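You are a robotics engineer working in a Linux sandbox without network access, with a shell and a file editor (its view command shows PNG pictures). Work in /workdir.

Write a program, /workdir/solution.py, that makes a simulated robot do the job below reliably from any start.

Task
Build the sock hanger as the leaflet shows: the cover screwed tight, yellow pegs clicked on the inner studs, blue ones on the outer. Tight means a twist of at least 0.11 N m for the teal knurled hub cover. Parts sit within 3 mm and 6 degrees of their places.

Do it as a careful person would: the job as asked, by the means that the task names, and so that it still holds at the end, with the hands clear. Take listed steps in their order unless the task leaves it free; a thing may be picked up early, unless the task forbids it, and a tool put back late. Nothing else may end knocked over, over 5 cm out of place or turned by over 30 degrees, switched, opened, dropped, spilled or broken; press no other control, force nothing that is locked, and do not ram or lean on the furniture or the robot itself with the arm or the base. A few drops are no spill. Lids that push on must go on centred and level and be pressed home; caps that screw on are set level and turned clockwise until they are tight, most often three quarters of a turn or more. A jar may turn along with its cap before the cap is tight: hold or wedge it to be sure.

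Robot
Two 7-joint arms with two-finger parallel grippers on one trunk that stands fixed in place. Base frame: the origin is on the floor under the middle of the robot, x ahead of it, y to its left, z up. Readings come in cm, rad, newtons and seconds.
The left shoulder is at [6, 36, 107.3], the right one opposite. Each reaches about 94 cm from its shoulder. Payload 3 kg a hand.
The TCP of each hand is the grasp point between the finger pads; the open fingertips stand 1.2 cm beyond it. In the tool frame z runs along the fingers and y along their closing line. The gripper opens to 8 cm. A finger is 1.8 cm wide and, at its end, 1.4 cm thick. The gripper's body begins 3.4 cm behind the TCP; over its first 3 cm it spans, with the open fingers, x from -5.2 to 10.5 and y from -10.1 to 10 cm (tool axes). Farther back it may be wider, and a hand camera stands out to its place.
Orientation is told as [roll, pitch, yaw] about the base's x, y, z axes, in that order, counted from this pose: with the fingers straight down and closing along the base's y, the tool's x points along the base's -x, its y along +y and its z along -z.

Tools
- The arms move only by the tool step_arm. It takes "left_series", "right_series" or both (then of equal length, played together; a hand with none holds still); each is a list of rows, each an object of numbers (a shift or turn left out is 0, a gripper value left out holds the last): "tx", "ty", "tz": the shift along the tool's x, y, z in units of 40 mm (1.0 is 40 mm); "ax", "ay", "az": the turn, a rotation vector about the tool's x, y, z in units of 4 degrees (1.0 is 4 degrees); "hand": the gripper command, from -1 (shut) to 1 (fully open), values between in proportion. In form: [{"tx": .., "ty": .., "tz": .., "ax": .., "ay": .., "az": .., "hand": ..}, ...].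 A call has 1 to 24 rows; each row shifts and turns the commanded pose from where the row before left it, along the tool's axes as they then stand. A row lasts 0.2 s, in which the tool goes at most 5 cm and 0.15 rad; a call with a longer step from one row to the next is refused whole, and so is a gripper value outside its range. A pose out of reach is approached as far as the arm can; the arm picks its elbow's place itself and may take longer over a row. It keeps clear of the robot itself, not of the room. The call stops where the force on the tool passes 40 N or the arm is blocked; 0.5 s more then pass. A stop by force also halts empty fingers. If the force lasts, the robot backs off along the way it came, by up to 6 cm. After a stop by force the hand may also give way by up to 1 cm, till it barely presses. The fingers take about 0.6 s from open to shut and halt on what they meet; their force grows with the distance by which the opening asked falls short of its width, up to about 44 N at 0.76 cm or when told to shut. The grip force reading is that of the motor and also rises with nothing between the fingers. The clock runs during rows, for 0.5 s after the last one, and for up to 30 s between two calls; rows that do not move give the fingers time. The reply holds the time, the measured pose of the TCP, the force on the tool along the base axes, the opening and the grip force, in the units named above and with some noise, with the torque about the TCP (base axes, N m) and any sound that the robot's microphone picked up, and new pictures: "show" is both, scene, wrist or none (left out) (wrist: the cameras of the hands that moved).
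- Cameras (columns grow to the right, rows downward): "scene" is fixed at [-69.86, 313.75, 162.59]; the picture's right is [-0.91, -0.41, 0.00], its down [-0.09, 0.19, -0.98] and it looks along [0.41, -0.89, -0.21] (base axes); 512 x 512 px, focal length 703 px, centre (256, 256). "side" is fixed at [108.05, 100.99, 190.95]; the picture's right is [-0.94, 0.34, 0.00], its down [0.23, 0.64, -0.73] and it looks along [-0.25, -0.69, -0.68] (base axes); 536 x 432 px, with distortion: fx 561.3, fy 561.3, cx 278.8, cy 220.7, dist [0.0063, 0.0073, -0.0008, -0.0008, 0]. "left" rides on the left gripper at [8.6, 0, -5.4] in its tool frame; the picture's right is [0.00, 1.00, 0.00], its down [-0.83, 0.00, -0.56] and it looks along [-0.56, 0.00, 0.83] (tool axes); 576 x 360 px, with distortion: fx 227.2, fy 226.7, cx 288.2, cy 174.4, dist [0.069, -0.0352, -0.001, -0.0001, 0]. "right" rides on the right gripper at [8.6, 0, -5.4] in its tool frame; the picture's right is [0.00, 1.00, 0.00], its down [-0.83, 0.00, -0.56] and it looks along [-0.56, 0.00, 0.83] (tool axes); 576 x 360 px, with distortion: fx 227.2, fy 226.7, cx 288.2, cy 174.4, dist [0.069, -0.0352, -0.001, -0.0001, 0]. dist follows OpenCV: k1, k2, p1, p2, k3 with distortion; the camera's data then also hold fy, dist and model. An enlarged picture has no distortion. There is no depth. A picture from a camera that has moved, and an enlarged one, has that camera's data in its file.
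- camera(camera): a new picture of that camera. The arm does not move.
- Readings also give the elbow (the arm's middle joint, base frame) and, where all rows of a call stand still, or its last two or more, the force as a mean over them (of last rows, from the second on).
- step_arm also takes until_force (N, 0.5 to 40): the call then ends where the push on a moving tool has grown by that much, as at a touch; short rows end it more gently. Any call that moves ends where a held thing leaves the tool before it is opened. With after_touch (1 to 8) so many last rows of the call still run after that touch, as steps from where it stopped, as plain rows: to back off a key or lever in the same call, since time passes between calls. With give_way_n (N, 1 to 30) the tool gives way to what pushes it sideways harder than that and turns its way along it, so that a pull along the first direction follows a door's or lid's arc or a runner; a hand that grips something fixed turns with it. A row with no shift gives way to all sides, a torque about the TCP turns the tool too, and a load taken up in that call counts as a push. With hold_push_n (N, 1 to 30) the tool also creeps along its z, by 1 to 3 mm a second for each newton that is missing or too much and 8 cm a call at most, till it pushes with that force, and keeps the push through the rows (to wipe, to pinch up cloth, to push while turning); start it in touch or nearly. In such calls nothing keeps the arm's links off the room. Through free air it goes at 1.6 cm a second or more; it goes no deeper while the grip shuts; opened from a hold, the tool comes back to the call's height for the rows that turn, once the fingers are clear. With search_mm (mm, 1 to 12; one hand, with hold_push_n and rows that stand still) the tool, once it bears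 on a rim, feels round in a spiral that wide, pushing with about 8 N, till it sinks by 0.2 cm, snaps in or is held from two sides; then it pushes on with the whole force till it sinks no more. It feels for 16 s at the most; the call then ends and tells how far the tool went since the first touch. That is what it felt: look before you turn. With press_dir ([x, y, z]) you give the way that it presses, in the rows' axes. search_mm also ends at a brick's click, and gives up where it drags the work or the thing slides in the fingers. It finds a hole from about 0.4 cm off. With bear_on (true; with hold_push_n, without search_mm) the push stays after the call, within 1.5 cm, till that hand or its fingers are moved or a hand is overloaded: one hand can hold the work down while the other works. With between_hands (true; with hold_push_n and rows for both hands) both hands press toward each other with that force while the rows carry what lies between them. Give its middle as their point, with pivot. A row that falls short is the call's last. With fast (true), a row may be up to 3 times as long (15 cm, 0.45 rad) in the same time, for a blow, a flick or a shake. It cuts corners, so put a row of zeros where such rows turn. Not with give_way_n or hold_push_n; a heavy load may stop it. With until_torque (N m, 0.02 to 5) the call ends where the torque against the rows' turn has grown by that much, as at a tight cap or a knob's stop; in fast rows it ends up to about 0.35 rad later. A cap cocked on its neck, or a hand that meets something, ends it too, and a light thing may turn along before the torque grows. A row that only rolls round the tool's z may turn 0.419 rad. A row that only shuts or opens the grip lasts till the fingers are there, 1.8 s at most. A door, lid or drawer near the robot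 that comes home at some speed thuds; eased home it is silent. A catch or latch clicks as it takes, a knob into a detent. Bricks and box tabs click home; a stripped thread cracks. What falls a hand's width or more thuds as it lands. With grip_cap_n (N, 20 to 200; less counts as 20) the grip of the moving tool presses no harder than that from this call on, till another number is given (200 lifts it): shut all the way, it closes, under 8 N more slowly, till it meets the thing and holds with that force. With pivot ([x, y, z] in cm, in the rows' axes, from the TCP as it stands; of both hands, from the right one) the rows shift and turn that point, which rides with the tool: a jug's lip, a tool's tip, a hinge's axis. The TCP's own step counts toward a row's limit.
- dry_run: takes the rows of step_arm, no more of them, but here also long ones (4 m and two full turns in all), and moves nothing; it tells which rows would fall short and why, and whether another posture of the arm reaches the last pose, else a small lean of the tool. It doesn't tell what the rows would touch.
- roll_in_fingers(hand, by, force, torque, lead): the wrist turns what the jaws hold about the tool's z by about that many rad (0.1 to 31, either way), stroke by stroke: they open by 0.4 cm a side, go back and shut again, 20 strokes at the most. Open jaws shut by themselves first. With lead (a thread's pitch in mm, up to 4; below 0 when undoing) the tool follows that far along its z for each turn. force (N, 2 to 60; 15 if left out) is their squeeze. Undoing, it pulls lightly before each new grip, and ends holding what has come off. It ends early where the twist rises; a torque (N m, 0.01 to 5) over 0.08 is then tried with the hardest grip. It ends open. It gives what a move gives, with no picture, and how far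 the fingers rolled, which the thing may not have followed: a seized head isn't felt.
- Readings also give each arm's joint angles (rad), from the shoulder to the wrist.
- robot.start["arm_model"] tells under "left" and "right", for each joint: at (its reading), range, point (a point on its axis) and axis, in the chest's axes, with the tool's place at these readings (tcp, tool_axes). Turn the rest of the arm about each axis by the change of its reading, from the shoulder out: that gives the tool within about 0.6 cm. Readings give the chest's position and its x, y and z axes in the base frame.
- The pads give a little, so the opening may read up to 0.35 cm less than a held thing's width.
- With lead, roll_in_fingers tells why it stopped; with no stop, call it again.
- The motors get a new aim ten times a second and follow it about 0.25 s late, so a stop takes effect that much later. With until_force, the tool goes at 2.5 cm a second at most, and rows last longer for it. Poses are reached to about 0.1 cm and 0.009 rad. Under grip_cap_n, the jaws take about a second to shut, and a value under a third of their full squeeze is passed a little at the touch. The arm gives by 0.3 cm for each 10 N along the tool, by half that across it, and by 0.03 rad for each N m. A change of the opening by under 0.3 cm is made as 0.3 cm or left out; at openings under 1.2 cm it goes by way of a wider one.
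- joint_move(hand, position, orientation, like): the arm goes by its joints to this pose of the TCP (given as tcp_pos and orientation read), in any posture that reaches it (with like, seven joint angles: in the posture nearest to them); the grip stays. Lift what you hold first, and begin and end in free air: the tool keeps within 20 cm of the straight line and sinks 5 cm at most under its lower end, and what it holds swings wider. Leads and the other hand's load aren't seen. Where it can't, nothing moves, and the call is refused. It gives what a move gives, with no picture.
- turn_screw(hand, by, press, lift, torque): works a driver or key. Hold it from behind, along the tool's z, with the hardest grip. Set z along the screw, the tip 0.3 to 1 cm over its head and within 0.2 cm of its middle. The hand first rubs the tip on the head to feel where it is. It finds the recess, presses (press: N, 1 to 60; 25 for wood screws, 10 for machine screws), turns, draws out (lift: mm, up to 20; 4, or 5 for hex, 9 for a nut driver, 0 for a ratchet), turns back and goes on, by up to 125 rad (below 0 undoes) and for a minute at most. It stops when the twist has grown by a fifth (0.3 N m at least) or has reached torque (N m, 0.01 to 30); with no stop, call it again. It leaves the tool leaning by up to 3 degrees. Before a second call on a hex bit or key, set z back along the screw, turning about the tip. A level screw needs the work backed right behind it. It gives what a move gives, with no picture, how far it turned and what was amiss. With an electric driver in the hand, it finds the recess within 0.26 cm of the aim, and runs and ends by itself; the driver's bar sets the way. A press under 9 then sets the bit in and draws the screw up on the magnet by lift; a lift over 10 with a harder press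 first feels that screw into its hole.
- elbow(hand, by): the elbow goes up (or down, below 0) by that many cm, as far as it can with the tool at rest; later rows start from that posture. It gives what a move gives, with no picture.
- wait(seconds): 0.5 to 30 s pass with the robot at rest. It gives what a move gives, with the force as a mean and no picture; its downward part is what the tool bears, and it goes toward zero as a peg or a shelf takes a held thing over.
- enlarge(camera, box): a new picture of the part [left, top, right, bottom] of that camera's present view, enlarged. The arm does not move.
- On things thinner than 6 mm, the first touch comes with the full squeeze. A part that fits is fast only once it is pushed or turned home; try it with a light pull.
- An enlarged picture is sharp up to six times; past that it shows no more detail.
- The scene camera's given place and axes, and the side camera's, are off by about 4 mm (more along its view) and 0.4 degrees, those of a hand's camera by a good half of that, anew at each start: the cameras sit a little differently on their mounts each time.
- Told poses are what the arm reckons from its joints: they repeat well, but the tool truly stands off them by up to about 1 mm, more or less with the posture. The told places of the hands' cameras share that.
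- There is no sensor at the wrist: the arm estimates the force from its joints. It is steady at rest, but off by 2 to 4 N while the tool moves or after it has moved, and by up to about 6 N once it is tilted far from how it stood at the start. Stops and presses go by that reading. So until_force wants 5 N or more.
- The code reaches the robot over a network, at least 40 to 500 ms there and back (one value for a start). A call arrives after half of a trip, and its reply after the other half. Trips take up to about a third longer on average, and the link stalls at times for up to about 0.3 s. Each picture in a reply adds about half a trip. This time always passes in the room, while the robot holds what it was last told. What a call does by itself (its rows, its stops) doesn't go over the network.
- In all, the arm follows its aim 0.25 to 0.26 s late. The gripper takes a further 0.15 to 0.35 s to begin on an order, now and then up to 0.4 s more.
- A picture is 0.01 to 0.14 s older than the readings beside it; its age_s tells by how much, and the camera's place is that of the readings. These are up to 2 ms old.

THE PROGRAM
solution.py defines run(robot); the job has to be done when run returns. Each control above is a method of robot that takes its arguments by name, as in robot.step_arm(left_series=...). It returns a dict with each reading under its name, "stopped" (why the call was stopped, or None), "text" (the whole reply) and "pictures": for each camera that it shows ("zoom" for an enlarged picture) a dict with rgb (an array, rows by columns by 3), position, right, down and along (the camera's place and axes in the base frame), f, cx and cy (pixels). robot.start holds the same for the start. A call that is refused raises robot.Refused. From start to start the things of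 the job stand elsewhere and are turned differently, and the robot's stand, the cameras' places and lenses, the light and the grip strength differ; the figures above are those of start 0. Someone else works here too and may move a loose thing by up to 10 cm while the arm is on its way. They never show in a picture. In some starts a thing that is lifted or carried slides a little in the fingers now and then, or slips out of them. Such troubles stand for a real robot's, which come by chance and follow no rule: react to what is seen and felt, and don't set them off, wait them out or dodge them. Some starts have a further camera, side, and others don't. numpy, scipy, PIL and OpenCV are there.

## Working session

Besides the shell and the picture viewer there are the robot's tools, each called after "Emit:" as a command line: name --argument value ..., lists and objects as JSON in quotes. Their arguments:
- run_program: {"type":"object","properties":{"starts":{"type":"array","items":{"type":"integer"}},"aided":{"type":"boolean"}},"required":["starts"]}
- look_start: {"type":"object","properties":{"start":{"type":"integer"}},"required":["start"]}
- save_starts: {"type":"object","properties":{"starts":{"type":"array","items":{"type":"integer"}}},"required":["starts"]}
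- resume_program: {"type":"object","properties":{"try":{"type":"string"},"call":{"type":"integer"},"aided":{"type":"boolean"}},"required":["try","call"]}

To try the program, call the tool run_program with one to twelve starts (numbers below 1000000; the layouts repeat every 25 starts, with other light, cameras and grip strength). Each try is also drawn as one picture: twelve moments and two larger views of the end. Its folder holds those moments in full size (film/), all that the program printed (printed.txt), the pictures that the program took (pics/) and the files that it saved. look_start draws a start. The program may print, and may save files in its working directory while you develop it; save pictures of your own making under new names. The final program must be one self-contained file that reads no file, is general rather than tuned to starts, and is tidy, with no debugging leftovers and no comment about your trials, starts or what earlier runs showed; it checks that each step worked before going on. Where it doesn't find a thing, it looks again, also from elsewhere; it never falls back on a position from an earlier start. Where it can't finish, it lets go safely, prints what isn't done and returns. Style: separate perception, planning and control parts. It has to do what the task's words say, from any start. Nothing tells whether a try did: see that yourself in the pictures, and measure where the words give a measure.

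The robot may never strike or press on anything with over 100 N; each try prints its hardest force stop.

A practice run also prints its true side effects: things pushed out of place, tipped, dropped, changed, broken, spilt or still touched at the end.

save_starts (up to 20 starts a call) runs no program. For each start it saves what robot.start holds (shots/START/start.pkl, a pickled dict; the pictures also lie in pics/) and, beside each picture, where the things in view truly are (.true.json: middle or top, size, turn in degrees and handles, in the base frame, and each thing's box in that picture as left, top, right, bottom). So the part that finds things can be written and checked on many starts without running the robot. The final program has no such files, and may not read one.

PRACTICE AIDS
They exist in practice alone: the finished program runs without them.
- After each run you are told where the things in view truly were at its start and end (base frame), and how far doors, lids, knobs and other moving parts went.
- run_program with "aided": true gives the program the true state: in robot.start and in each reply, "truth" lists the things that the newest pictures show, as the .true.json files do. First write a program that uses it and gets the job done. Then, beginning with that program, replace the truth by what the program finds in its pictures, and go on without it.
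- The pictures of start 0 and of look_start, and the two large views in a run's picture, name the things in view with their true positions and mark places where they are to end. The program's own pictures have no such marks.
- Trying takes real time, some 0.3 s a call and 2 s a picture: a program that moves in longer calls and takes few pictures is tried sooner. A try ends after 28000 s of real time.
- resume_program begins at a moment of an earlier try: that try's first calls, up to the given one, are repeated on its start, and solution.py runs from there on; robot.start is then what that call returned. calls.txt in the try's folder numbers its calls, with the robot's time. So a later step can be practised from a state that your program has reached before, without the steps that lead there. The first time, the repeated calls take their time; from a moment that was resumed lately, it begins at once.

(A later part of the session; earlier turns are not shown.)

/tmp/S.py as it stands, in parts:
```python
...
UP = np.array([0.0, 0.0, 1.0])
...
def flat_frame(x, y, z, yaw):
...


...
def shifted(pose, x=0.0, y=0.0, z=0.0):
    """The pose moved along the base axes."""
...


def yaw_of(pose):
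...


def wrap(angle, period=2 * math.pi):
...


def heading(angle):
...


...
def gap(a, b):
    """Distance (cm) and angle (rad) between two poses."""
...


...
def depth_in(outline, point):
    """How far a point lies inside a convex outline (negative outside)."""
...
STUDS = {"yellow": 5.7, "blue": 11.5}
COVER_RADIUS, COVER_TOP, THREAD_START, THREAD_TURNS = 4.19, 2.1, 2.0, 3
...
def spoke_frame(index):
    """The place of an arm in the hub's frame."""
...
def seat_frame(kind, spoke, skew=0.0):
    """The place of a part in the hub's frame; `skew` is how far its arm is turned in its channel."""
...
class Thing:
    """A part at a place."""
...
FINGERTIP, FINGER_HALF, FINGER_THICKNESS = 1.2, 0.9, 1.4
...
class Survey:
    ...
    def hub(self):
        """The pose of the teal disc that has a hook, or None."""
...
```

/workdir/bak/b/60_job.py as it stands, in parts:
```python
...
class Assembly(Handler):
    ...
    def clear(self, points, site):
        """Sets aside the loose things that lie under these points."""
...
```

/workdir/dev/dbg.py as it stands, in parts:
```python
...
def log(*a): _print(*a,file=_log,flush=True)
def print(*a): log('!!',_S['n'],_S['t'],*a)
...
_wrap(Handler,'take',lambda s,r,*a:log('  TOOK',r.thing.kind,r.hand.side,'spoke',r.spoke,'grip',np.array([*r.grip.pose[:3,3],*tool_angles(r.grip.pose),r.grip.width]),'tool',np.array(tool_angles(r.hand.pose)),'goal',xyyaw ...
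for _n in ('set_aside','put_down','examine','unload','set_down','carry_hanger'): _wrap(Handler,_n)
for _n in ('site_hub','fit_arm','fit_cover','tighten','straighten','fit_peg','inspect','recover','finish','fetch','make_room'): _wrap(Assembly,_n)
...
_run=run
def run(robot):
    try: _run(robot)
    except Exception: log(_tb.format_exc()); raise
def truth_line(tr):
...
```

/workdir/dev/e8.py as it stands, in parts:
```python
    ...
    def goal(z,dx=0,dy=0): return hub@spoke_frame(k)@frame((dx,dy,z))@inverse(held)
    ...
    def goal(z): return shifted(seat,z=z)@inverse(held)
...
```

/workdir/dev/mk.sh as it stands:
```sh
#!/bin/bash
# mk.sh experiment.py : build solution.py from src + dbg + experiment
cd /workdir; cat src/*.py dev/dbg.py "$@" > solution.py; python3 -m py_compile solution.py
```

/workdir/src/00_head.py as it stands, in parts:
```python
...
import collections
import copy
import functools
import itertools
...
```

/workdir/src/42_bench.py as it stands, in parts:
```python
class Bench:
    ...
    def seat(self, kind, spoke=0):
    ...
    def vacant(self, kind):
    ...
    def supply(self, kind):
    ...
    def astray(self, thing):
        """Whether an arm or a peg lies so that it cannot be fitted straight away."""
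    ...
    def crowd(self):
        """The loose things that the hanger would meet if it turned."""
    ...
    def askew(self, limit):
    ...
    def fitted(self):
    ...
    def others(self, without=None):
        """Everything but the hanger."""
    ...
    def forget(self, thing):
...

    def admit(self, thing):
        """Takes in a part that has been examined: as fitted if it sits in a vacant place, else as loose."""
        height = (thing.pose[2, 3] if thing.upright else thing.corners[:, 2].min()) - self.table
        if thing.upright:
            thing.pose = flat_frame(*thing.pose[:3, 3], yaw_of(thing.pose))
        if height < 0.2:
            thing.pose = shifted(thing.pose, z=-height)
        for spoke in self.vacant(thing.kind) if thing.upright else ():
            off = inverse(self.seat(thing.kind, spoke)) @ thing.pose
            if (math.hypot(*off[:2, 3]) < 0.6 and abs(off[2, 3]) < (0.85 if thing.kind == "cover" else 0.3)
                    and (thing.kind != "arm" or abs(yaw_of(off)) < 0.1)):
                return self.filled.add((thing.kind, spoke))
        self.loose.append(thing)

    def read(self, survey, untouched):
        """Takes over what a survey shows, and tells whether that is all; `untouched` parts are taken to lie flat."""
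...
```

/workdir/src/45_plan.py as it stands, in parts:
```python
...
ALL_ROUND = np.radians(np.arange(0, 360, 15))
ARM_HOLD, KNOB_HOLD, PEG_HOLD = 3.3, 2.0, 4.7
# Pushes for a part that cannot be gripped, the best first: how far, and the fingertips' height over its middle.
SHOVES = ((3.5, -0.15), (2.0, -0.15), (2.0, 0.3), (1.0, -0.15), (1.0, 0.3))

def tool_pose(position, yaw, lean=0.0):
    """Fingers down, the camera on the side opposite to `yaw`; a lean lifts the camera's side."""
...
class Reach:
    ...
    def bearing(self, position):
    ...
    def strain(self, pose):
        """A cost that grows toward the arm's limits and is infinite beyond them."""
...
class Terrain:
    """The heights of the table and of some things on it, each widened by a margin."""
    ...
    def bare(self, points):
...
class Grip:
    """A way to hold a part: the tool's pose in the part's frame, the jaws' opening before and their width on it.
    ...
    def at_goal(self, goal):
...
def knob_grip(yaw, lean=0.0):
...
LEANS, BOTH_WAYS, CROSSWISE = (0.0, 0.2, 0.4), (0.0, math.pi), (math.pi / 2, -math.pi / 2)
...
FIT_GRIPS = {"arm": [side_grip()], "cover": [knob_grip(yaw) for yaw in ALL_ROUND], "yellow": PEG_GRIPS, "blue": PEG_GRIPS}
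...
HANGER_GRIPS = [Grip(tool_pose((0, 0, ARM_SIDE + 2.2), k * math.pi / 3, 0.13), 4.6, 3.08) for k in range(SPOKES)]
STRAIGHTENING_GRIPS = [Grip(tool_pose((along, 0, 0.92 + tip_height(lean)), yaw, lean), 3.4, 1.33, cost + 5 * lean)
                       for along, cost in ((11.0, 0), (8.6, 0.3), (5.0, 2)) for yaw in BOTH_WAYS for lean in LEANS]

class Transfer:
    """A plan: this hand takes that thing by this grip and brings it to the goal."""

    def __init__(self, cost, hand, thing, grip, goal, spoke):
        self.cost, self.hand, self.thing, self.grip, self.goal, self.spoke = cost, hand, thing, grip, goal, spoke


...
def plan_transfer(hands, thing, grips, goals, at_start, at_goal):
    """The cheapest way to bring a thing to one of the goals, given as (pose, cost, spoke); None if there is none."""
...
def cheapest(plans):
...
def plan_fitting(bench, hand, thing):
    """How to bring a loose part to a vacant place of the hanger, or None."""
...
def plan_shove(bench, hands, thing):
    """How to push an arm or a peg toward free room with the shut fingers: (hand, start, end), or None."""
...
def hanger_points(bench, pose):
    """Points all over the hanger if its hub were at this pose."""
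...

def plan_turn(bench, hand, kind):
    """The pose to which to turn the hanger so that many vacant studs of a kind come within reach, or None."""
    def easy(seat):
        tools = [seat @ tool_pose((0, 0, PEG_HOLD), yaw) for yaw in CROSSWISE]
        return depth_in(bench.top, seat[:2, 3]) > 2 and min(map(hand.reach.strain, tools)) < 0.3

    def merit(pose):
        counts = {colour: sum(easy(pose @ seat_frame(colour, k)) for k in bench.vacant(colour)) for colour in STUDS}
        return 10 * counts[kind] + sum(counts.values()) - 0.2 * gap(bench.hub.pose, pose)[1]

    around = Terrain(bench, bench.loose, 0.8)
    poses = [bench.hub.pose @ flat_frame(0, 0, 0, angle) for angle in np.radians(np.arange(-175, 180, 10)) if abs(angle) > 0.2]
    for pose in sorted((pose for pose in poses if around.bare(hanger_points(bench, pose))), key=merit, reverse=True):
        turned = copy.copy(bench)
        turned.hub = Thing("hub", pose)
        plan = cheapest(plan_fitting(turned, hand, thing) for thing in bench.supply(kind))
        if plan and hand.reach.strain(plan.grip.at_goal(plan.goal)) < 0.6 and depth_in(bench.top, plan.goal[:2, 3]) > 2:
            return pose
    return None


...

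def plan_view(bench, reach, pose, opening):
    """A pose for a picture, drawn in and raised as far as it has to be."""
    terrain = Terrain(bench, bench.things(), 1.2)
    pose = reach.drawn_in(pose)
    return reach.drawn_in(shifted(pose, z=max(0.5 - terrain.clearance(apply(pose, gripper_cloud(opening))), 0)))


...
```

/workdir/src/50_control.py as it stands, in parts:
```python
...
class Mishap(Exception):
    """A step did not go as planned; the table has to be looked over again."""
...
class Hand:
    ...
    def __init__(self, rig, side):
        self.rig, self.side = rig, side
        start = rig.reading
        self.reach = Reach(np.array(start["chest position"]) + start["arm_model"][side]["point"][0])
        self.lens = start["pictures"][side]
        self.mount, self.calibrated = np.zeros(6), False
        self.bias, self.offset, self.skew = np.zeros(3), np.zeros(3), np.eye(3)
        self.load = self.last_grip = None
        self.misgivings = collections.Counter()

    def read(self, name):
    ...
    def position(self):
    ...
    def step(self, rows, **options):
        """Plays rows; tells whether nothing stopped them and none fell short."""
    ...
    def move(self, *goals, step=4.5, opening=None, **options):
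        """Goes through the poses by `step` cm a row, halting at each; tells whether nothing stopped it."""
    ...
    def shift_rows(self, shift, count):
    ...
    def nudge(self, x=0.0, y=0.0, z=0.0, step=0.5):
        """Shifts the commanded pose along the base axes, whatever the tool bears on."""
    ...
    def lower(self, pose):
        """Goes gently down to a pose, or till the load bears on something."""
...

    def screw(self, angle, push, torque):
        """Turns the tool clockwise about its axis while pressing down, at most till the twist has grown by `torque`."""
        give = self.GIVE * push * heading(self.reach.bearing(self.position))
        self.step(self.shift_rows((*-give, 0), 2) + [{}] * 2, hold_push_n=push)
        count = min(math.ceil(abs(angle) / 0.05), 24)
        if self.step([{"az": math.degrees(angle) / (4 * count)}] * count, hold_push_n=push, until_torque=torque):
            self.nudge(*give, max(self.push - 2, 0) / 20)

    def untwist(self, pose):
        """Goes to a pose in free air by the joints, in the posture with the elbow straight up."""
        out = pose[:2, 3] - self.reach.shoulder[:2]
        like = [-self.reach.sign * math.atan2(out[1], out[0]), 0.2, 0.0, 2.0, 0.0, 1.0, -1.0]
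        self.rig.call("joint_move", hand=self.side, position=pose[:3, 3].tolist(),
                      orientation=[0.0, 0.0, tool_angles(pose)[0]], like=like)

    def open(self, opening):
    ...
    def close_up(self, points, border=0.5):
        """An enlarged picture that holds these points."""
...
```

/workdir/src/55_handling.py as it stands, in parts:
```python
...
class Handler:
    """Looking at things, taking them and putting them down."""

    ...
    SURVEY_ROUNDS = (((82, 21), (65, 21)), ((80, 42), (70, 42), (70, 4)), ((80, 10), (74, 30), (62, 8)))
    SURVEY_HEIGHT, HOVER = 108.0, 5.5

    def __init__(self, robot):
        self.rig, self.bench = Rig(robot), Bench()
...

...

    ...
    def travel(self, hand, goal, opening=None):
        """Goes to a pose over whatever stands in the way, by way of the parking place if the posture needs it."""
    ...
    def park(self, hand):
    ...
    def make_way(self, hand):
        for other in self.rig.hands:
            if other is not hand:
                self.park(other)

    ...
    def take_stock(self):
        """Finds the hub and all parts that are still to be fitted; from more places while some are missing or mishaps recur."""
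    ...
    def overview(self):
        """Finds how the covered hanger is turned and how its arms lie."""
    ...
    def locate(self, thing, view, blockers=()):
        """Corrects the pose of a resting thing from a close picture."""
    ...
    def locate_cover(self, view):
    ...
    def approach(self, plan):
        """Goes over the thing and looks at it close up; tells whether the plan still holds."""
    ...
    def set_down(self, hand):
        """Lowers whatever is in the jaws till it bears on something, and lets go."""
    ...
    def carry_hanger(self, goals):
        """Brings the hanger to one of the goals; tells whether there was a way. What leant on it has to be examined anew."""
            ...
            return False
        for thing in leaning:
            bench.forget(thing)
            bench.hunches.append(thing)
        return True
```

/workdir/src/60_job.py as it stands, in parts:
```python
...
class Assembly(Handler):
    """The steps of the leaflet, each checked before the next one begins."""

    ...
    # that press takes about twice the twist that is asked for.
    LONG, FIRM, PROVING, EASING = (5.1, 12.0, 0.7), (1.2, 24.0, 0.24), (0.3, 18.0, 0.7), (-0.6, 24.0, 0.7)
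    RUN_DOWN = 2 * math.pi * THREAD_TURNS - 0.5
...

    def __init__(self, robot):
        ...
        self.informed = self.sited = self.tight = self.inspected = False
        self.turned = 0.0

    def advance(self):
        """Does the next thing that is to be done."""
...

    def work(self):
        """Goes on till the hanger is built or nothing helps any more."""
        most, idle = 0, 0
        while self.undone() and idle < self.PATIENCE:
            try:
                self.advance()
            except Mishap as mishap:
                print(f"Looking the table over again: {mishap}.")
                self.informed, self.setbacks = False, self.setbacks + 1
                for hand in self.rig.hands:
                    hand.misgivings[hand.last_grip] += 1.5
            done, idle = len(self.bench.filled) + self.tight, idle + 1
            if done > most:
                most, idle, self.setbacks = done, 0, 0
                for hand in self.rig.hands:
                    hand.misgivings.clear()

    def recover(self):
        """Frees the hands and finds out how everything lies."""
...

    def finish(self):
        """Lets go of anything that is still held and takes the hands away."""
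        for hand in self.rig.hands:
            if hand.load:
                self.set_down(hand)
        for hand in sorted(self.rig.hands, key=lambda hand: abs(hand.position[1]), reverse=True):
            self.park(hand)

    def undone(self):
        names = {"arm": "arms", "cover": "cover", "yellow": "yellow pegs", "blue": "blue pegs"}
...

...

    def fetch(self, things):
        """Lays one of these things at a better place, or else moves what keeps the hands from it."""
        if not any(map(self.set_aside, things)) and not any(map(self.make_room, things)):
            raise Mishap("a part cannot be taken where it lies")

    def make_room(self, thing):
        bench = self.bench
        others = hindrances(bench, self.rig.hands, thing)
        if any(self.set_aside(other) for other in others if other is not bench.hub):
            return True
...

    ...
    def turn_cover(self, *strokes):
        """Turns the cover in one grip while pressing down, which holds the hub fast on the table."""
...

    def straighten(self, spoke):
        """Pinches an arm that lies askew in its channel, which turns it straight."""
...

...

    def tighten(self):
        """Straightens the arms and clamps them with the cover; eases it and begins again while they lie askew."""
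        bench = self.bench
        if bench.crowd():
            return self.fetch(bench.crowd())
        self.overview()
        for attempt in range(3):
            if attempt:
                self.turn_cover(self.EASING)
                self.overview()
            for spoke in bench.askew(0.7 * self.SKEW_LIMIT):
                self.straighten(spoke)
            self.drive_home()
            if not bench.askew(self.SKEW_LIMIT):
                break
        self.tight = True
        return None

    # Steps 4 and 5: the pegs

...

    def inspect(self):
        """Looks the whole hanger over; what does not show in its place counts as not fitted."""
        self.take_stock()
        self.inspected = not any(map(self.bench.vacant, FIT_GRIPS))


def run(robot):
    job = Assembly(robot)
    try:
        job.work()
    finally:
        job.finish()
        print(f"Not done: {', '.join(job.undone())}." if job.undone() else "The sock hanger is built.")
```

```bash
cd /workdir && python3 - <<'E'
def sub(p,a,b,n=1):
    s=open(p).read(); assert a in s,(p,a); open(p,'w').write(s.replace(a,b,n))
def between(p,a,b,new):
    s=open(p).read(); i=s.index(a); j=s.index(b,i); open(p,'w').write(s[:i]+new+s[j:])
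P='src/45_plan.py'
between(P,'STRAIGHTENING_GRIPS =','\n\nclass Transfer','''# The jaws round an arm's outer peg, without squeezing it; the gripper leans away from the hub.
STRAIGHTENING_GRIP = Grip(tool_pose((0, 0, 3.7), math.pi, -0.3), 4.2, 1.3)
''')
between(P,'def plan_turn(','def plan_view(','''def turned_poses(bench):
    """Other poses of the hub on its site at which the hanger lies clear of everything else."""
    around, yaw = Terrain(bench, bench.others(), 0.6), yaw_of(bench.hub.pose)
    poses = [flat_frame(*bench.site[:2, 3], bench.table, yaw + angle) for angle in np.radians(np.arange(15, 350, 10))]
    return [pose for pose in poses if around.bare(hanger_points(bench, pose))]


def plan_turn(bench, hand, kind):
    """The pose to which to turn the hanger so that many vacant studs of a kind come within reach, or None."""
    def easy(seat):
        tools = [seat @ tool_pose((0, 0, PEG_HOLD), yaw) for yaw in CROSSWISE]
        return depth_in(bench.top, seat[:2, 3]) > 2 and min(map(hand.reach.strain, tools)) < 0.3

    def merit(pose):
        counts = {colour: sum(easy(pose @ seat_frame(colour, k)) for k in bench.vacant(colour)) for colour in STUDS}
        return 10 * counts[kind] + sum(counts.values()) - 0.2 * gap(bench.hub.pose, pose)[1]

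    for pose in sorted(turned_poses(bench), key=merit, reverse=True):
        turned = copy.copy(bench)
        turned.hub = Thing("hub", pose)
        plan = cheapest(plan_fitting(turned, hand, thing) for thing in bench.supply(kind))
        if plan and hand.reach.strain(plan.grip.at_goal(plan.goal)) < 0.6 and depth_in(bench.top, plan.goal[:2, 3]) > 2:
            return pose
    return None


def slant(hub, spoke):
    """By what angle a spoke points ahead or back; two hands have room beside each other only where this is small."""
    return abs(wrap(yaw_of(hub @ spoke_frame(spoke)) + math.pi / 2, math.pi))


def plan_sideways(bench, spokes):
    """Poses of the hub, as goals, at which as many of these spokes as possible point to the sides."""
    slants = [(pose, [slant(pose, spoke) for spoke in spokes]) for pose in turned_poses(bench)]
    return [(pose, 3 * np.minimum(angles, SLANT_LIMIT).sum(), None) for pose, angles in slants if min(angles) < SLANT_LIMIT - 0.1]


def plan_straightening(bench, hands, spoke):
    """How the hand on an arm's side gets its jaws round the outer peg, or None."""
    peg, terrain = Thing("blue", bench.seat("blue", spoke)), Terrain(bench, bench.others(), 0.2)
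    hand = max(hands, key=lambda hand: hand.reach.sign * peg.pose[1, 0])
    if slant(bench.hub.pose, spoke) > SLANT_LIMIT:
        return None
    return plan_transfer([hand], peg, [STRAIGHTENING_GRIP], [(peg.pose, 0.0, spoke)], terrain, terrain)


''')
sub(P,"ARM_HOLD, KNOB_HOLD, PEG_HOLD = 3.3, 2.0, 4.7\n","ARM_HOLD, KNOB_HOLD, PEG_HOLD = 3.3, 2.0, 4.7\nSLANT_LIMIT = math.radians(38)\n")

C='src/50_control.py'
sub(C,"        self.load = self.last_grip = None\n","        self.load = self.last_grip = None\n        self.pressing = False\n")
between(C,'    def screw(','    def untwist(','''    def press(self, push, **options):
        """Presses down on what lies under the tool without sliding over it; returns how far the arm gives way outward."""
        give = self.GIVE * push * heading(self.reach.bearing(self.position))
        self.step(self.shift_rows((*-give, 0), 2) + [{}] * 2, hold_push_n=push, **options)
        return give

    def screw(self, angle, push, torque):
        """Turns the tool clockwise about its axis while pressing down, at most till the twist has grown by `torque`."""
        give, count = self.press(push), min(math.ceil(abs(angle) / 0.05), 24)
        if self.step([{"az": math.degrees(angle) / (4 * count)}] * count, hold_push_n=push, until_torque=torque):
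            self.nudge(*give, max(self.push - 2, 0) / 20)

''')
H='src/55_handling.py'
sub(H,"            if other is not hand:\n","            if other is not hand and not other.pressing:\n")
s=open(H).read()
s=s.rstrip('\n')+'''

    def shove(self, thing):
        """Pushes a stray arm or peg a little way with the shut fingers; tells whether there was a way."""
        plan = self.bench.astray(thing) and plan_shove(self.bench, self.rig.hands, thing)
        if not plan:
            return False
        hand, start, end = plan
        self.travel(hand, shifted(start, z=self.HOVER), 0.0)
        self.locate(thing, hand.close_up(thing.corners, 0.9))
        hand.move(start, end, step=0.8, until_force=8)
        hand.move(shifted(hand.pose, z=self.HOVER), step=2)
        thing.pose = shifted(thing.pose, *(end - start)[:3, 3] / 2)
        self.bench.doubt(thing)
        return True

    @contextlib.contextmanager
    def hub_held(self, hand, yaw):
        """Keeps the hanger still, the shut fingers pressing on the cover's knob."""
        self.travel(hand, tool_pose(self.bench.hub.pose[:3, 3] + 6.5 * UP, yaw), knob_grip(yaw).opening)
        cover = self.locate_cover(hand.close_up(self.bench.hub.corners, 0.5))
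        hand.open(0)
        hand.lower(tool_pose(cover.pose[:3, 3] + (COVER_TOP + FINGERTIP) * UP, yaw))
        try:
            hand.press(self.HOLD_DOWN, bear_on=True)
            hand.pressing = True
            yield
        finally:
            hand.pressing = False
            hand.move(shifted(hand.pose, z=4), step=1)
'''
s=s.replace('''        for thing in leaning:
            bench.forget(thing)
            bench.hunches.append(thing)
''','''        for thing in leaning:
            bench.doubt(thing)
''').replace("    SURVEY_HEIGHT, HOVER = 108.0, 5.5\n","    SURVEY_HEIGHT, HOVER, HOLD_DOWN = 108.0, 5.5, 14.0\n")
open(H,'w').write(s)
sub('src/42_bench.py','''    def admit(self''','''    def doubt(self, thing):
        """Marks a loose part that may have moved as yet to be examined."""
        self.forget(thing)
        self.hunches.append(thing)

    def admit(self''')
sub('src/00_head.py','import copy\n','import contextlib\nimport copy\n')

J='src/60_job.py'
sub(J,"LONG, FIRM, PROVING, EASING = (5.1, 12.0, 0.7), (1.2, 24.0, 0.24), (0.3, 18.0, 0.7), (-0.6, 24.0, 0.7)","LONG, FIRM, PROVING = (5.1, 12.0, 0.7), (1.2, 24.0, 0.24), (0.3, 18.0, 0.7)")
between(J,'    def straighten(','    # Steps 4 and 5','''    def tighten(self):
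        """Turns the cover on; it is tight once the hub is seen to have turned along."""
        bench = self.bench
        if bench.crowd():
            self.fetch(bench.crowd())
            return
        self.overview()
        for _ in range(16):
            before = yaw_of(bench.hub.pose)
            self.turn_cover(self.FIRM, self.PROVING)
            self.overview()
            self.tight = wrap(before - yaw_of(bench.hub.pose)) > self.PROVING[0] / 2
            if self.tight:
                return
        raise Mishap("the cover does not get tight")

''')
between(J,'    def inspect(','\n\ndef run(','''    def inspect(self):
        """Looks the hanger over: arms that lie askew are straightened, what is not in its place counts as not fitted."""
        bench = self.bench
        self.overview()
        spokes = bench.askew(self.SKEW_LIMIT * (1 if self.idle < 15 else 2))
        plan = cheapest(plan_straightening(bench, self.rig.hands, spoke) for spoke in spokes)
        if plan:
            self.straighten(plan)
        elif not spokes:
            self.take_stock()
            self.inspected = not any(map(bench.vacant, FIT_GRIPS))
        elif not self.carry_hanger(plan_sideways(bench, spokes)):
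            raise Mishap("the hanger cannot be turned")

    def straighten(self, plan):
        """Guides an arm to the middle of its channel by its outer peg while the other hand holds the hub."""
        hand, grip = plan.hand, plan.grip
        helper = next(other for other in self.rig.hands if other is not hand)
        with self.hub_held(helper, yaw_of(plan.goal)):
            if self.approach(plan):
                shift = -self.bench.skews[plan.spoke] * STUDS["blue"] * plan.goal[:3, 1]
                tool = shifted(grip.at_goal(plan.goal), *shift + (plan.thing.pose - plan.goal)[:3, 3])
                if hand.move(shifted(tool, z=self.HOVER), tool, step=1.5, until_force=11):
                    hand.open(grip.width)
                    hand.open(grip.opening)
                hand.move(shifted(hand.pose, z=self.HOVER), step=2)
''')
between(J,'    def work(','    def recover(','''    def work(self):
        """Goes on till the hanger is built or nothing helps any more."""
        most = 0
        while self.undone() and self.idle < self.PATIENCE:
            try:
                self.advance()
            except (Mishap, ValueError, cv2.error) as mishap:
                print(f"Looking the table over again: {mishap}.")
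                self.informed, self.setbacks = False, self.setbacks + 1
                for hand in self.rig.hands:
                    hand.misgivings[hand.last_grip] += 1.5
            done, self.idle = len(self.bench.filled) + self.tight, self.idle + 1
            if done > most:
                most, self.idle, self.setbacks = done, 0, 0
                for hand in self.rig.hands:
                    hand.misgivings.clear()

''')
sub(J,"        self.turned = 0.0\n\n","        self.turned, self.idle = 0.0, 0\n        self.remedies = [self.shove, self.make_room]\n\n")
between(J,'    def fetch(','    def make_room(','''    def fetch(self, things):
        """Lays one of these things at a better place, or else frees one, trying the remedies by turns."""
        if any(map(self.set_aside, things)):
            return
        self.remedies.reverse()
        if not any(remedy(thing) for remedy in self.remedies for thing in things):
            raise Mishap("a part cannot be taken where it lies")

''')
sub(J,"    def make_room(self, thing):\n",'    def make_room(self, thing):\n        """Moves what keeps the hands from a part; tells whether there was a way."""\n')
between(J,'    def finish(','    def undone(','''    def finish(self):
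        """Lets go of anything that is still held and takes the hands away."""
        for hand in sorted(self.rig.hands, key=lambda hand: abs(hand.position[1]), reverse=True):
            with contextlib.suppress(Mishap):
                if hand.load:
                    self.set_down(hand)
                self.park(hand)

''')
sub('dev/dbg.py',"'set_down','carry_hanger')","'set_down','carry_hanger','shove')")
E
cat > dev/r1.py <<'E'

# resume helper: start with everything fitted
def run(robot):
    job=Assembly(robot); b=job.bench
    try:
        b.filled={(k,s) for k in ('arm','yellow','blue') for s in range(6)}|{('cover',0)}
        job.tight=job.sited=True
        for h in job.rig.hands: h.last_grip=1
        job.recover(); 
        for h in job.rig.hands: h.calibrated=True
        job.work()
    except Exception: log(_tb.format_exc())
    job.finish(); print(job.undone())
E
grep -h TRUTH runs/024_start40[679]/log.txt | tail -n 3; for d in runs/024_* runs/023_*; do echo $d $(grep TRUTH $d/log.txt | tail -n 1); done
```

```text
  TRUTH 720 hub [68.7, -0.9, 75.3] -176.0 arms 0:+0.0 60:+0.0 119:-1.0 180:+0.0 240:+0.0 300:+0.0
  TRUTH 723 hub [68.7, -0.9, 75.3] -176.0 arms 0:+0.0 60:+0.0 119:-1.0 180:+0.0 240:+0.0 300:+0.0
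  TRUTH 725 hub [68.7, -0.9, 75.3] -176.0 arms 0:+0.0 60:+0.0 119:-1.0 180:+0.0 240:+0.0 300:+0.0
runs/024_start406 TRUTH 817 hub [68.0, 13.5, 75.3] 1.0 arms 2:+2.0 59:-1.0 120:+0.0 184:+4.0 242:+2.0 299:-1.0
runs/024_start407 TRUTH 692 hub [68.0, 7.1, 75.3] -9.0 arms 1:+1.0 60:+0.0 120:+0.0 180:+0.0 241:+1.0 300:+0.0
runs/024_start408 TRUTH 1255 hub [71.8, 1.7, 75.3] 1.0 arms 0:+0.0 59:-1.0 120:+0.0 180:+0.0 240:+0.0 299:-1.0
runs/024_start409 TRUTH 725 hub [68.7, -0.9, 75.3] -176.0 arms 0:+0.0 60:+0.0 119:-1.0 180:+0.0 240:+0.0 300:+0.0
runs/024_start410 TRUTH 760 hub [73.7, 9.5, 75.3] -47.0 arms 0:+0.0 61:+1.0 119:-1.0 180:+0.0 241:+1.0 297:-3.0
runs/024_start411 TRUTH 607 hub [63.8, -0.6, 75.3] 129.0 arms 1:+1.0 59:-1.0 120:+0.0 180:+0.0 241:+1.0 300:+0.0
runs/024_start412 TRUTH 788 hub [67.5, 14.5, 75.3] 3.0 arms 60:+0.0 119:-1.0 179:-1.0 240:+0.0 299:-1.0 359:-1.0
runs/024_start413 TRUTH 916 hub [63.5, 3.8, 75.3] 73.0 arms 2:+2.0 63:+3.0 121:+1.0 180:+0.0 240:+0.0 304:+4.0
runs/024_start414 TRUTH 840 hub [64.2, 10.3, 75.3] 60.0 arms 1:+1.0 59:-1.0 120:+0.0 183:+3.0 242:+2.0 299:-1.0
runs/024_start415 TRUTH 1396 hub [66.8, 11.1, 75.3] 49.0 arms 58:-2.0 117:-3.0 177:-3.0 238:-2.0 299:-1.0 359:-1.0
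runs/023_start400 TRUTH 480 hub [64.4, -0.7, 75.3] 128.0 arms 0:+0.0 60:+0.0 121:+1.0 180:+0.0 241:+1.0 301:+1.0
runs/023_start401 TRUTH 643 hub [65.9, 13.1, 75.3] 51.0 arms 0:+0.0 60:+0.0 120:+0.0 180:+0.0 240:+0.0 299:-1.0
runs/023_start402 TRUTH 805 hub [72.7, 4.5, 75.3] -69.0 arms 0:+0.0 60:+0.0 121:+1.0 180:+0.0 240:+0.0 301:+1.0
runs/023_start403 TRUTH 578 hub [66.7, 10.8, 75.3] 50.0 arms 1:+1.0 60:+0.0 121:+1.0 183:+3.0 240:+0.0 300:+0.0
runs/023_start404 TRUTH 626 hub [73.5, 1.1, 75.3] -114.0 arms 59:-1.0 122:+2.0 179:-1.0 239:-1.0 300:+0.0 359:-1.0
runs/023_start405 TRUTH 664 hub [66.6, 8.8, 75.3] 56.0 arms 0:+0.0 60:+0.0 123:+3.0 180:+0.0 240:+0.0 299:-1.0
```

```bash
cd /workdir && dev/mk.sh && python3 -m pyflakes solution.py 2>/dev/null | head
```

```text
(no output)
```

Emit:
run_program --starts '[403,405,406,413,414,416,417,418]' --aided true

```text
start 403: the program ran to its end; ended at 1699 s after 782 calls; force stops 0; side effects: none; picture: runs/025_start403/film.png
truly, at the start (base frame, cm): teal hanger hub middle [68.4, -0.1, 75.3], turned -88.0 degrees; white hanger arm middle [59.3, 22.8, 75.1], turned -68.0 degrees; white hanger arm middle [66.8, 26.3, 75.1], turned -95.0 degrees; white hanger arm middle [71.6, 29.3, 75.1], turned -93.0 degrees; white hanger arm middle [75.0, 31.0, 75.1], turned -90.0 degrees; white hanger arm middle [93.0, 25.2, 75.1], turned -68.0 degrees; white hanger arm middle [85.6, 26.6, 75.1], turned -75.0 degrees; teal knurled hub cover middle [59.8, -22.3, 75.0], turned -105.0 degrees; yellow hanger peg middle [77.0, -13.4, 78.0], turned -110.0 degrees; yellow hanger peg middle [76.9, -29.3, 78.0], turned -110.0 degrees; yellow hanger peg middle [73.5, -22.7, 78.0], turned -110.0 degrees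; yellow hanger peg middle [80.4, -20.0, 78.0], turned -110.0 degrees; yellow hanger peg middle [85.6, -21.9, 78.0], turned -110.0 degrees; yellow hanger peg middle [83.8, -26.6, 78.0], turned -110.0 degrees; blue hanger peg middle [75.2, -18.1, 78.0], turned -110.0 degrees; blue hanger peg middle [71.8, -27.4, 78.0], turned -110.0 degrees
truly, at the end (base frame, cm): teal hanger hub middle [73.6, 6.7, 75.3], turned -93.0 degrees; white hanger arm middle [68.4, -2.0, 75.1], turned -94.0 degrees; white hanger arm middle [60.9, 2.8, 75.1], turned -152.0 degrees; white hanger arm middle [61.4, 11.9, 75.1], turned 147.0 degrees; white hanger arm middle [76.6, 2.1, 75.1], turned -32.0 degrees; white hanger arm middle [69.4, 15.9, 75.1], turned 88.0 degrees; white hanger arm middle [77.0, 11.1, 75.1], turned 28.0 degrees; teal knurled hub cover middle [69.0, 6.9, 76.4], turned -5.0 degrees; yellow hanger peg middle [68.4, -1.8, 78.6], turned -94.0 degrees; yellow hanger peg middle [61.6, 11.8, 78.6], turned -34.0 degrees; yellow hanger peg middle [76.4, 2.2, 78.6], turned -32.0 degrees; yellow hanger peg middle [61.1, 2.9, 78.6], turned -152.0 degrees; yellow hanger peg middle [69.4, 15.7, 78.6], turned -92.0 degrees; yellow hanger peg middle [76.8, 11.0, 78.6], turned -151.0 degrees; blue hanger peg middle [56.0, 0.2, 78.6], turned 29.0 degrees; blue hanger peg middle [81.9, 13.8, 78.6], turned 28.0 degrees

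start 405: the program ran to its end; ended at 1408 s after 755 calls; force stops 0; side effects: none; picture: runs/025_start405/film.png
truly, at the start (base frame, cm): teal hanger hub middle [79.1, -0.5, 75.3], turned -82.0 degrees; white hanger arm middle [57.6, 32.6, 75.1], turned -86.0 degrees; white hanger arm middle [64.0, 24.4, 75.1], turned -83.0 degrees; white hanger arm middle [71.6, 22.8, 75.1], turned -94.0 degrees; white hanger arm middle [76.5, 29.7, 75.1], turned -93.0 degrees; white hanger arm middle [90.4, 23.5, 75.1], turned -92.0 degrees; white hanger arm middle [83.0, 30.3, 75.1], turned -89.0 degrees; teal knurled hub cover middle [60.5, -30.1, 75.0], turned -82.0 degrees; yellow hanger peg middle [70.7, -19.7, 78.0], turned -51.0 degrees; yellow hanger peg middle [84.4, -28.0, 78.0], turned -51.0 degrees; yellow hanger peg middle [77.0, -27.5, 78.0], turned -51.0 degrees; yellow hanger peg middle [78.1, -20.2, 78.0], turned -51.0 degrees; yellow hanger peg middle [82.4, -16.7, 78.0], turned -51.0 degrees; yellow hanger peg middle [85.6, -20.6, 78.0], turned -51.0 degrees; blue hanger peg middle [73.9, -23.6, 78.0], turned -51.0 degrees; blue hanger peg middle [80.1, -31.4, 78.0], turned -51.0 degrees
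truly, at the end (base frame, cm): teal hanger hub middle [72.7, 8.1, 75.3], turned -89.0 degrees; white hanger arm middle [75.9, 12.6, 75.1], turned 31.0 degrees; white hanger arm middle [60.4, 3.4, 75.1], turned -149.0 degrees; white hanger arm middle [68.3, -1.0, 75.1], turned -89.0 degrees; white hanger arm middle [76.0, 3.7, 75.1], turned -28.0 degrees; white hanger arm middle [68.0, 17.0, 75.1], turned 91.0 degrees; white hanger arm middle [60.2, 12.4, 75.1], turned 152.0 degrees; teal knurled hub cover middle [68.1, 8.0, 76.4], turned 48.0 degrees; yellow hanger peg middle [75.8, 3.8, 78.6], turned -29.0 degrees; yellow hanger peg middle [68.3, -0.8, 78.6], turned 91.0 degrees; yellow hanger peg middle [60.5, 3.5, 78.6], turned 31.0 degrees; yellow hanger peg middle [60.4, 12.3, 78.6], turned -29.0 degrees; yellow hanger peg middle [67.9, 16.8, 78.6], turned -90.0 degrees; yellow hanger peg middle [75.7, 12.5, 78.6], turned 31.0 degrees; blue hanger peg middle [55.6, 0.5, 78.6], turned -149.0 degrees; blue hanger peg middle [80.9, 1.0, 78.6], turned -28.0 degrees

start 406: the program ran to its end; ended at 1105 s after 630 calls; force stops 0; side effects: none; picture: runs/025_start406/film.png
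truly, at the start (base frame, cm): teal hanger hub middle [76.1, -2.8, 75.3], turned -120.0 degrees; white hanger arm middle [57.3, 22.4, 75.1], turned -83.0 degrees; white hanger arm middle [63.6, 28.8, 75.1], turned -106.0 degrees; white hanger arm middle [69.7, 30.1, 75.1], turned -84.0 degrees; white hanger arm middle [75.5, 27.9, 75.1], turned -78.0 degrees; white hanger arm middle [80.8, 30.3, 75.1], turned -92.0 degrees; white hanger arm middle [85.5, 30.5, 75.1], turned -90.0 degrees; teal knurled hub cover middle [59.8, -23.1, 75.0], turned -58.0 degrees; yellow hanger peg middle [71.6, -26.2, 78.0], turned -82.0 degrees; yellow hanger peg middle [79.2, -40.3, 78.0], turned -82.0 degrees; yellow hanger peg middle [73.1, -36.1, 78.0], turned -82.0 degrees; yellow hanger peg middle [77.8, -30.4, 78.0], turned -82.0 degrees; yellow hanger peg middle [83.2, -29.6, 78.0], turned -82.0 degrees; yellow hanger peg middle [84.0, -34.5, 78.0], turned -82.0 degrees; blue hanger peg middle [72.4, -31.1, 78.0], turned -82.0 degrees; blue hanger peg middle [73.8, -41.0, 78.0], turned -82.0 degrees
truly, at the end (base frame, cm): teal hanger hub middle [64.5, -1.8, 75.3], turned 148.0 degrees; white hanger arm middle [59.4, 6.9, 75.1], turned 147.0 degrees; white hanger arm middle [67.4, 11.0, 75.1], turned 86.0 degrees; white hanger arm middle [66.5, -6.9, 75.1], turned -92.0 degrees; white hanger arm middle [58.9, -2.1, 75.1], turned -152.0 degrees; white hanger arm middle [75.0, 6.1, 75.1], turned 27.0 degrees; white hanger arm middle [74.5, -2.8, 75.1], turned -32.0 degrees; teal knurled hub cover middle [66.9, 2.0, 76.4], turned -44.0 degrees; yellow hanger peg middle [59.1, -2.0, 78.6], turned -153.0 degrees; yellow hanger peg middle [67.4, 10.8, 78.6], turned -92.0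 degrees; yellow hanger peg middle [59.6, 6.8, 78.6], turned 147.0 degrees; yellow hanger peg middle [74.8, 6.0, 78.6], turned -153.0 degrees; yellow hanger peg middle [66.5, -6.7, 78.6], turned -92.0 degrees; yellow hanger peg middle [74.4, -2.7, 78.6], turned 149.0 degrees; blue hanger peg middle [80.0, 8.6, 78.6], turned -153.0 degrees; blue hanger peg middle [67.7, 16.6, 78.6], turned -93.0 degrees

start 413: the program ran to its end; ended at 1289 s after 657 calls; force stops 0; side effects: none; picture: runs/025_start413/film.png
truly, at the start (base frame, cm): teal hanger hub middle [76.0, -3.2, 75.3], turned -119.0 degrees; white hanger arm middle [59.4, 24.7, 75.1], turned -111.0 degrees; white hanger arm middle [65.5, 15.2, 75.1], turned -84.0 degrees; white hanger arm middle [71.3, 28.4, 75.1], turned -89.0 degrees; white hanger arm middle [77.4, 16.5, 75.1], turned -88.0 degrees; white hanger arm middle [91.7, 30.4, 75.1], turned -101.0 degrees; white hanger arm middle [84.1, 30.3, 75.1], turned -120.0 degrees; teal knurled hub cover middle [58.1, -19.2, 75.0], turned -90.0 degrees; yellow hanger peg middle [72.3, -20.6, 78.0], turned -96.0 degrees; yellow hanger peg middle [76.3, -36.0, 78.0], turned -96.0 degrees; yellow hanger peg middle [71.3, -30.5, 78.0], turned -96.0 degrees; yellow hanger peg middle [77.2, -26.1, 78.0], turned -96.0 degrees; yellow hanger peg middle [82.7, -26.6, 78.0], turned -96.0 degrees; yellow hanger peg middle [82.2, -31.6, 78.0], turned -96.0 degrees; blue hanger peg middle [71.8, -25.5, 78.0], turned -96.0 degrees; blue hanger peg middle [70.8, -35.5, 78.0], turned -96.0 degrees
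truly, at the end (base frame, cm): teal hanger hub middle [71.7, 2.0, 75.3], turned -91.0 degrees; white hanger arm middle [74.8, -2.6, 75.1], turned -31.0 degrees; white hanger arm middle [67.0, -7.0, 75.1], turned -90.0 degrees; white hanger arm middle [74.9, 6.5, 75.1], turned 30.0 degrees; white hanger arm middle [59.2, -2.3, 75.1], turned -150.0 degrees; white hanger arm middle [67.2, 11.0, 75.1], turned 89.0 degrees; white hanger arm middle [59.4, 6.7, 75.1], turned 150.0 degrees; teal knurled hub cover middle [67.1, 2.0, 76.4], turned 32.0 degrees; yellow hanger peg middle [67.0, -6.8, 78.6], turned -91.0 degrees; yellow hanger peg middle [59.5, 6.6, 78.6], turned -31.0 degrees; yellow hanger peg middle [67.2, 10.8, 78.6], turned -90.0 degrees; yellow hanger peg middle [59.4, -2.2, 78.6], turned -150.0 degrees; yellow hanger peg middle [74.7, 6.4, 78.6], turned 30.0 degrees; yellow hanger peg middle [74.6, -2.5, 78.6], turned -31.0 degrees; blue hanger peg middle [79.8, 9.1, 78.6], turned 29.0 degrees; blue hanger peg middle [79.6, -5.5, 78.6], turned -31.0 degrees

start 414: the program ran to its end; ended at 1056 s after 523 calls; force stops 0; side effects: none; picture: runs/025_start414/film.png
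truly, at the start (base frame, cm): teal hanger hub middle [69.7, 1.4, 75.3], turned -81.0 degrees; white hanger arm middle [60.8, 23.0, 75.1], turned -105.0 degrees; white hanger arm middle [65.8, 19.6, 75.1], turned -92.0 degrees; white hanger arm middle [70.7, 31.9, 75.1], turned -95.0 degrees; white hanger arm middle [75.3, 22.2, 75.1], turned -98.0 degrees; white hanger arm middle [80.1, 19.5, 75.1], turned -90.0 degrees; white hanger arm middle [85.3, 21.4, 75.1], turned -73.0 degrees; teal knurled hub cover middle [61.1, -27.1, 75.0], turned -115.0 degrees; yellow hanger peg middle [72.6, -20.7, 78.0], turned -71.0 degrees; yellow hanger peg middle [82.7, -33.1, 78.0], turned -71.0 degrees; yellow hanger peg middle [75.8, -30.1, 78.0], turned -71.0 degrees; yellow hanger peg middle [79.4, -23.6, 78.0], turned -71.0 degrees; yellow hanger peg middle [84.6, -21.8, 78.0], turned -71.0 degrees; yellow hanger peg middle [86.2, -26.6, 78.0], turned -71.0 degrees; blue hanger peg middle [74.2, -25.4, 78.0], turned -71.0 degrees; blue hanger peg middle [77.5, -34.9, 78.0], turned -71.0 degrees
truly, at the end (base frame, cm): teal hanger hub middle [64.6, 5.9, 75.3], turned 33.0 degrees; white hanger arm middle [59.1, 6.1, 75.1], turned 153.0 degrees; white hanger arm middle [74.7, 6.9, 75.1], turned 32.0 degrees; white hanger arm middle [67.5, -7.0, 75.1], turned -87.0 degrees; white hanger arm middle [75.1, -2.0, 75.1], turned -26.0 degrees; white hanger arm middle [66.6, 11.0, 75.1], turned 93.0 degrees; white hanger arm middle [59.6, -2.8, 75.1], turned -147.0 degrees; teal knurled hub cover middle [67.1, 2.0, 76.4], turned 145.0 degrees; yellow hanger peg middle [67.5, -6.8, 78.6], turned 93.0 degrees; yellow hanger peg middle [74.9, -1.9, 78.6], turned 155.0 degrees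; yellow hanger peg middle [66.6, 10.8, 78.6], turned 93.0 degrees; yellow hanger peg middle [74.6, 6.8, 78.6], turned 33.0 degrees; yellow hanger peg middle [59.7, -2.7, 78.6], turned 33.0 degrees; yellow hanger peg middle [59.3, 6.0, 78.6], turned 153.0 degrees; blue hanger peg middle [79.5, 9.8, 78.6], turned 31.0 degrees; blue hanger peg middle [66.3, 16.6, 78.6], turned 91.0 degrees

start 416: the program ran to its end; ended at 1128 s after 646 calls; force stops 0; side effects: none; picture: runs/025_start416/film.png
truly, at the start (base frame, cm): teal hanger hub middle [75.5, -3.4, 75.3], turned -101.0 degrees; white hanger arm middle [58.8, 16.9, 75.1], turned -61.0 degrees; white hanger arm middle [65.2, 33.5, 75.1], turned -75.0 degrees; white hanger arm middle [70.4, 31.1, 75.1], turned -89.0 degrees; white hanger arm middle [75.3, 33.1, 75.1], turned -76.0 degrees; white hanger arm middle [89.9, 22.2, 75.1], turned -78.0 degrees; white hanger arm middle [81.7, 22.2, 75.1], turned -98.0 degrees; teal knurled hub cover middle [60.3, -20.2, 75.0], turned -61.0 degrees; yellow hanger peg middle [74.5, -24.9, 78.0], turned -103.0 degrees; yellow hanger peg middle [76.5, -40.7, 78.0], turned -103.0 degrees; yellow hanger peg middle [72.3, -34.6, 78.0], turned -103.0 degrees; yellow hanger peg middle [78.8, -30.9, 78.0], turned -103.0 degrees; yellow hanger peg middle [84.1, -32.2, 78.0], turned -103.0 degrees; yellow hanger peg middle [83.0, -37.0, 78.0], turned -103.0 degrees; blue hanger peg middle [73.4, -29.7, 78.0], turned -103.0 degrees; blue hanger peg middle [71.2, -39.5, 78.0], turned -103.0 degrees
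truly, at the end (base frame, cm): teal hanger hub middle [65.2, 6.2, 75.3], turned 25.0 degrees; white hanger arm middle [75.2, 5.8, 75.1], turned 25.0 degrees; white hanger arm middle [68.0, 10.9, 75.1], turned 84.0 degrees; white hanger arm middle [74.5, -3.2, 75.1], turned -35.0 degrees; white hanger arm middle [59.8, 7.2, 75.1], turned 144.0 degrees; white hanger arm middle [59.0, -1.8, 75.1], turned -156.0 degrees; white hanger arm middle [66.3, -7.0, 75.1], turned -96.0 degrees; teal knurled hub cover middle [67.1, 2.0, 76.4], turned -168.0 degrees; yellow hanger peg middle [75.1, 5.7, 78.6], turned 21.0 degrees; yellow hanger peg middle [66.3, -6.8, 78.6], turned 85.0 degrees; yellow hanger peg middle [68.0, 10.7, 78.6], turned 84.0 degrees; yellow hanger peg middle [74.3, -3.0, 78.6], turned -35.0 degrees; yellow hanger peg middle [60.0, 7.1, 78.6], turned 143.0 degrees; yellow hanger peg middle [59.2, -1.7, 78.6], turned 25.0 degrees; blue hanger peg middle [79.0, -6.4, 78.6], turned -36.0 degrees; blue hanger peg middle [68.6, 16.5, 78.6], turned 85.0 degrees

start 417: the program ran to its end; ended at 1432 s after 764 calls; force stops 0; side effects: none; picture: runs/025_start417/film.png
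truly, at the start (base frame, cm): teal hanger hub middle [75.6, -1.5, 75.3], turned -79.0 degrees; white hanger arm middle [57.8, 31.4, 75.1], turned -88.0 degrees; white hanger arm middle [64.2, 28.9, 75.1], turned -79.0 degrees; white hanger arm middle [70.0, 26.9, 75.1], turned -77.0 degrees; white hanger arm middle [77.1, 29.9, 75.1], turned -95.0 degrees; white hanger arm middle [89.3, 25.1, 75.1], turned -85.0 degrees; white hanger arm middle [81.7, 27.4, 75.1], turned -92.0 degrees; teal knurled hub cover middle [57.7, -24.4, 75.0], turned -90.0 degrees; yellow hanger peg middle [74.3, -13.6, 78.0], turned -100.0 degrees; yellow hanger peg middle [77.2, -29.3, 78.0], turned -100.0 degrees; yellow hanger peg middle [72.6, -23.5, 78.0], turned -100.0 degrees; yellow hanger peg middle [78.9, -19.4, 78.0], turned -100.0 degrees; yellow hanger peg middle [84.3, -20.4, 78.0], turned -100.0 degrees; yellow hanger peg middle [83.5, -25.3, 78.0], turned -100.0 degrees; blue hanger peg middle [73.5, -18.5, 78.0], turned -100.0 degrees; blue hanger peg middle [71.8, -28.4, 78.0], turned -100.0 degrees
truly, at the end (base frame, cm): teal hanger hub middle [69.0, 11.1, 75.3], turned -26.0 degrees; white hanger arm middle [66.3, 15.9, 75.1], turned 95.0 degrees; white hanger arm middle [75.1, 3.0, 75.1], turned -26.0 degrees; white hanger arm middle [74.5, 11.9, 75.1], turned 34.0 degrees; white hanger arm middle [67.6, -2.1, 75.1], turned -86.0 degrees; white hanger arm middle [58.9, 10.9, 75.1], turned 154.0 degrees; white hanger arm middle [59.5, 1.8, 75.1], turned -145.0 degrees; teal knurled hub cover middle [67.0, 6.9, 76.4], turned 97.0 degrees; yellow hanger peg middle [75.0, 3.1, 78.6], turned -27.0 degrees; yellow hanger peg middle [59.6, 2.0, 78.6], turned 34.0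 degrees; yellow hanger peg middle [74.3, 11.8, 78.6], turned 35.0 degrees; yellow hanger peg middle [67.6, -1.9, 78.6], turned -86.0 degrees; yellow hanger peg middle [66.3, 15.7, 78.6], turned 95.0 degrees; yellow hanger peg middle [59.1, 10.8, 78.6], turned -26.0 degrees; blue hanger peg middle [80.1, 0.5, 78.6], turned 154.0 degrees; blue hanger peg middle [68.0, -7.7, 78.6], turned 95.0 degrees

start 418: the program ran to its end; ended at 1148 s after 658 calls; force stops 0; side effects: none; picture: runs/025_start418/film.png
truly, at the start (base frame, cm): teal hanger hub middle [81.4, -0.3, 75.3], turned -89.0 degrees; white hanger arm middle [55.0, 22.5, 75.1], turned -87.0 degrees; white hanger arm middle [60.9, 29.3, 75.1], turned -95.0 degrees; white hanger arm middle [71.8, 17.9, 75.1], turned -94.0 degrees; white hanger arm middle [72.7, 33.5, 75.1], turned -86.0 degrees; white hanger arm middle [80.4, 26.8, 75.1], turned -96.0 degrees; white hanger arm middle [87.0, 33.7, 75.1], turned -74.0 degrees; teal knurled hub cover middle [60.9, -16.6, 75.0], turned -83.0 degrees; yellow hanger peg middle [74.1, -11.4, 78.0], turned -104.0 degrees; yellow hanger peg middle [75.9, -27.3, 78.0], turned -104.0 degrees; yellow hanger peg middle [71.7, -21.1, 78.0], turned -104.0 degrees; yellow hanger peg middle [78.3, -17.5, 78.0], turned -104.0 degrees; yellow hanger peg middle [83.6, -18.8, 78.0], turned -104.0 degrees; yellow hanger peg middle [82.4, -23.7, 78.0], turned -104.0 degrees; blue hanger peg middle [72.9, -16.2, 78.0], turned -104.0 degrees; blue hanger peg middle [70.6, -26.0, 78.0], turned -104.0 degrees
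truly, at the end (base frame, cm): teal hanger hub middle [62.8, 13.0, 75.3], turned 29.0 degrees; white hanger arm middle [72.8, 4.4, 75.1], turned -30.0 degrees; white hanger arm middle [65.1, 18.0, 75.1], turned 90.0 degrees; white hanger arm middle [72.9, 13.3, 75.1], turned 29.0 degrees; white hanger arm middle [57.3, 13.5, 75.1], turned 150.0 degrees; white hanger arm middle [65.0, -0.1, 75.1], turned -90.0 degrees; white hanger arm middle [57.2, 4.6, 75.1], turned -150.0 degrees; teal knurled hub cover middle [65.1, 8.9, 76.4], turned 149.0 degrees; yellow hanger peg middle [72.8, 13.2, 78.6], turned 29.0 degrees; yellow hanger peg middle [65.0, 0.1, 78.6], turned 91.0 degrees; yellow hanger peg middle [65.1, 17.8, 78.6], turned 91.0 degrees; yellow hanger peg middle [72.6, 4.5, 78.6], turned -29.0 degrees; yellow hanger peg middle [57.5, 13.5, 78.6], turned 151.0 degrees; yellow hanger peg middle [57.4, 4.7, 78.6], turned 30.0 degrees; blue hanger peg middle [65.0, 23.5, 78.6], turned 91.0 degrees; blue hanger peg middle [52.5, 16.4, 78.6], turned 151.0 degrees
```

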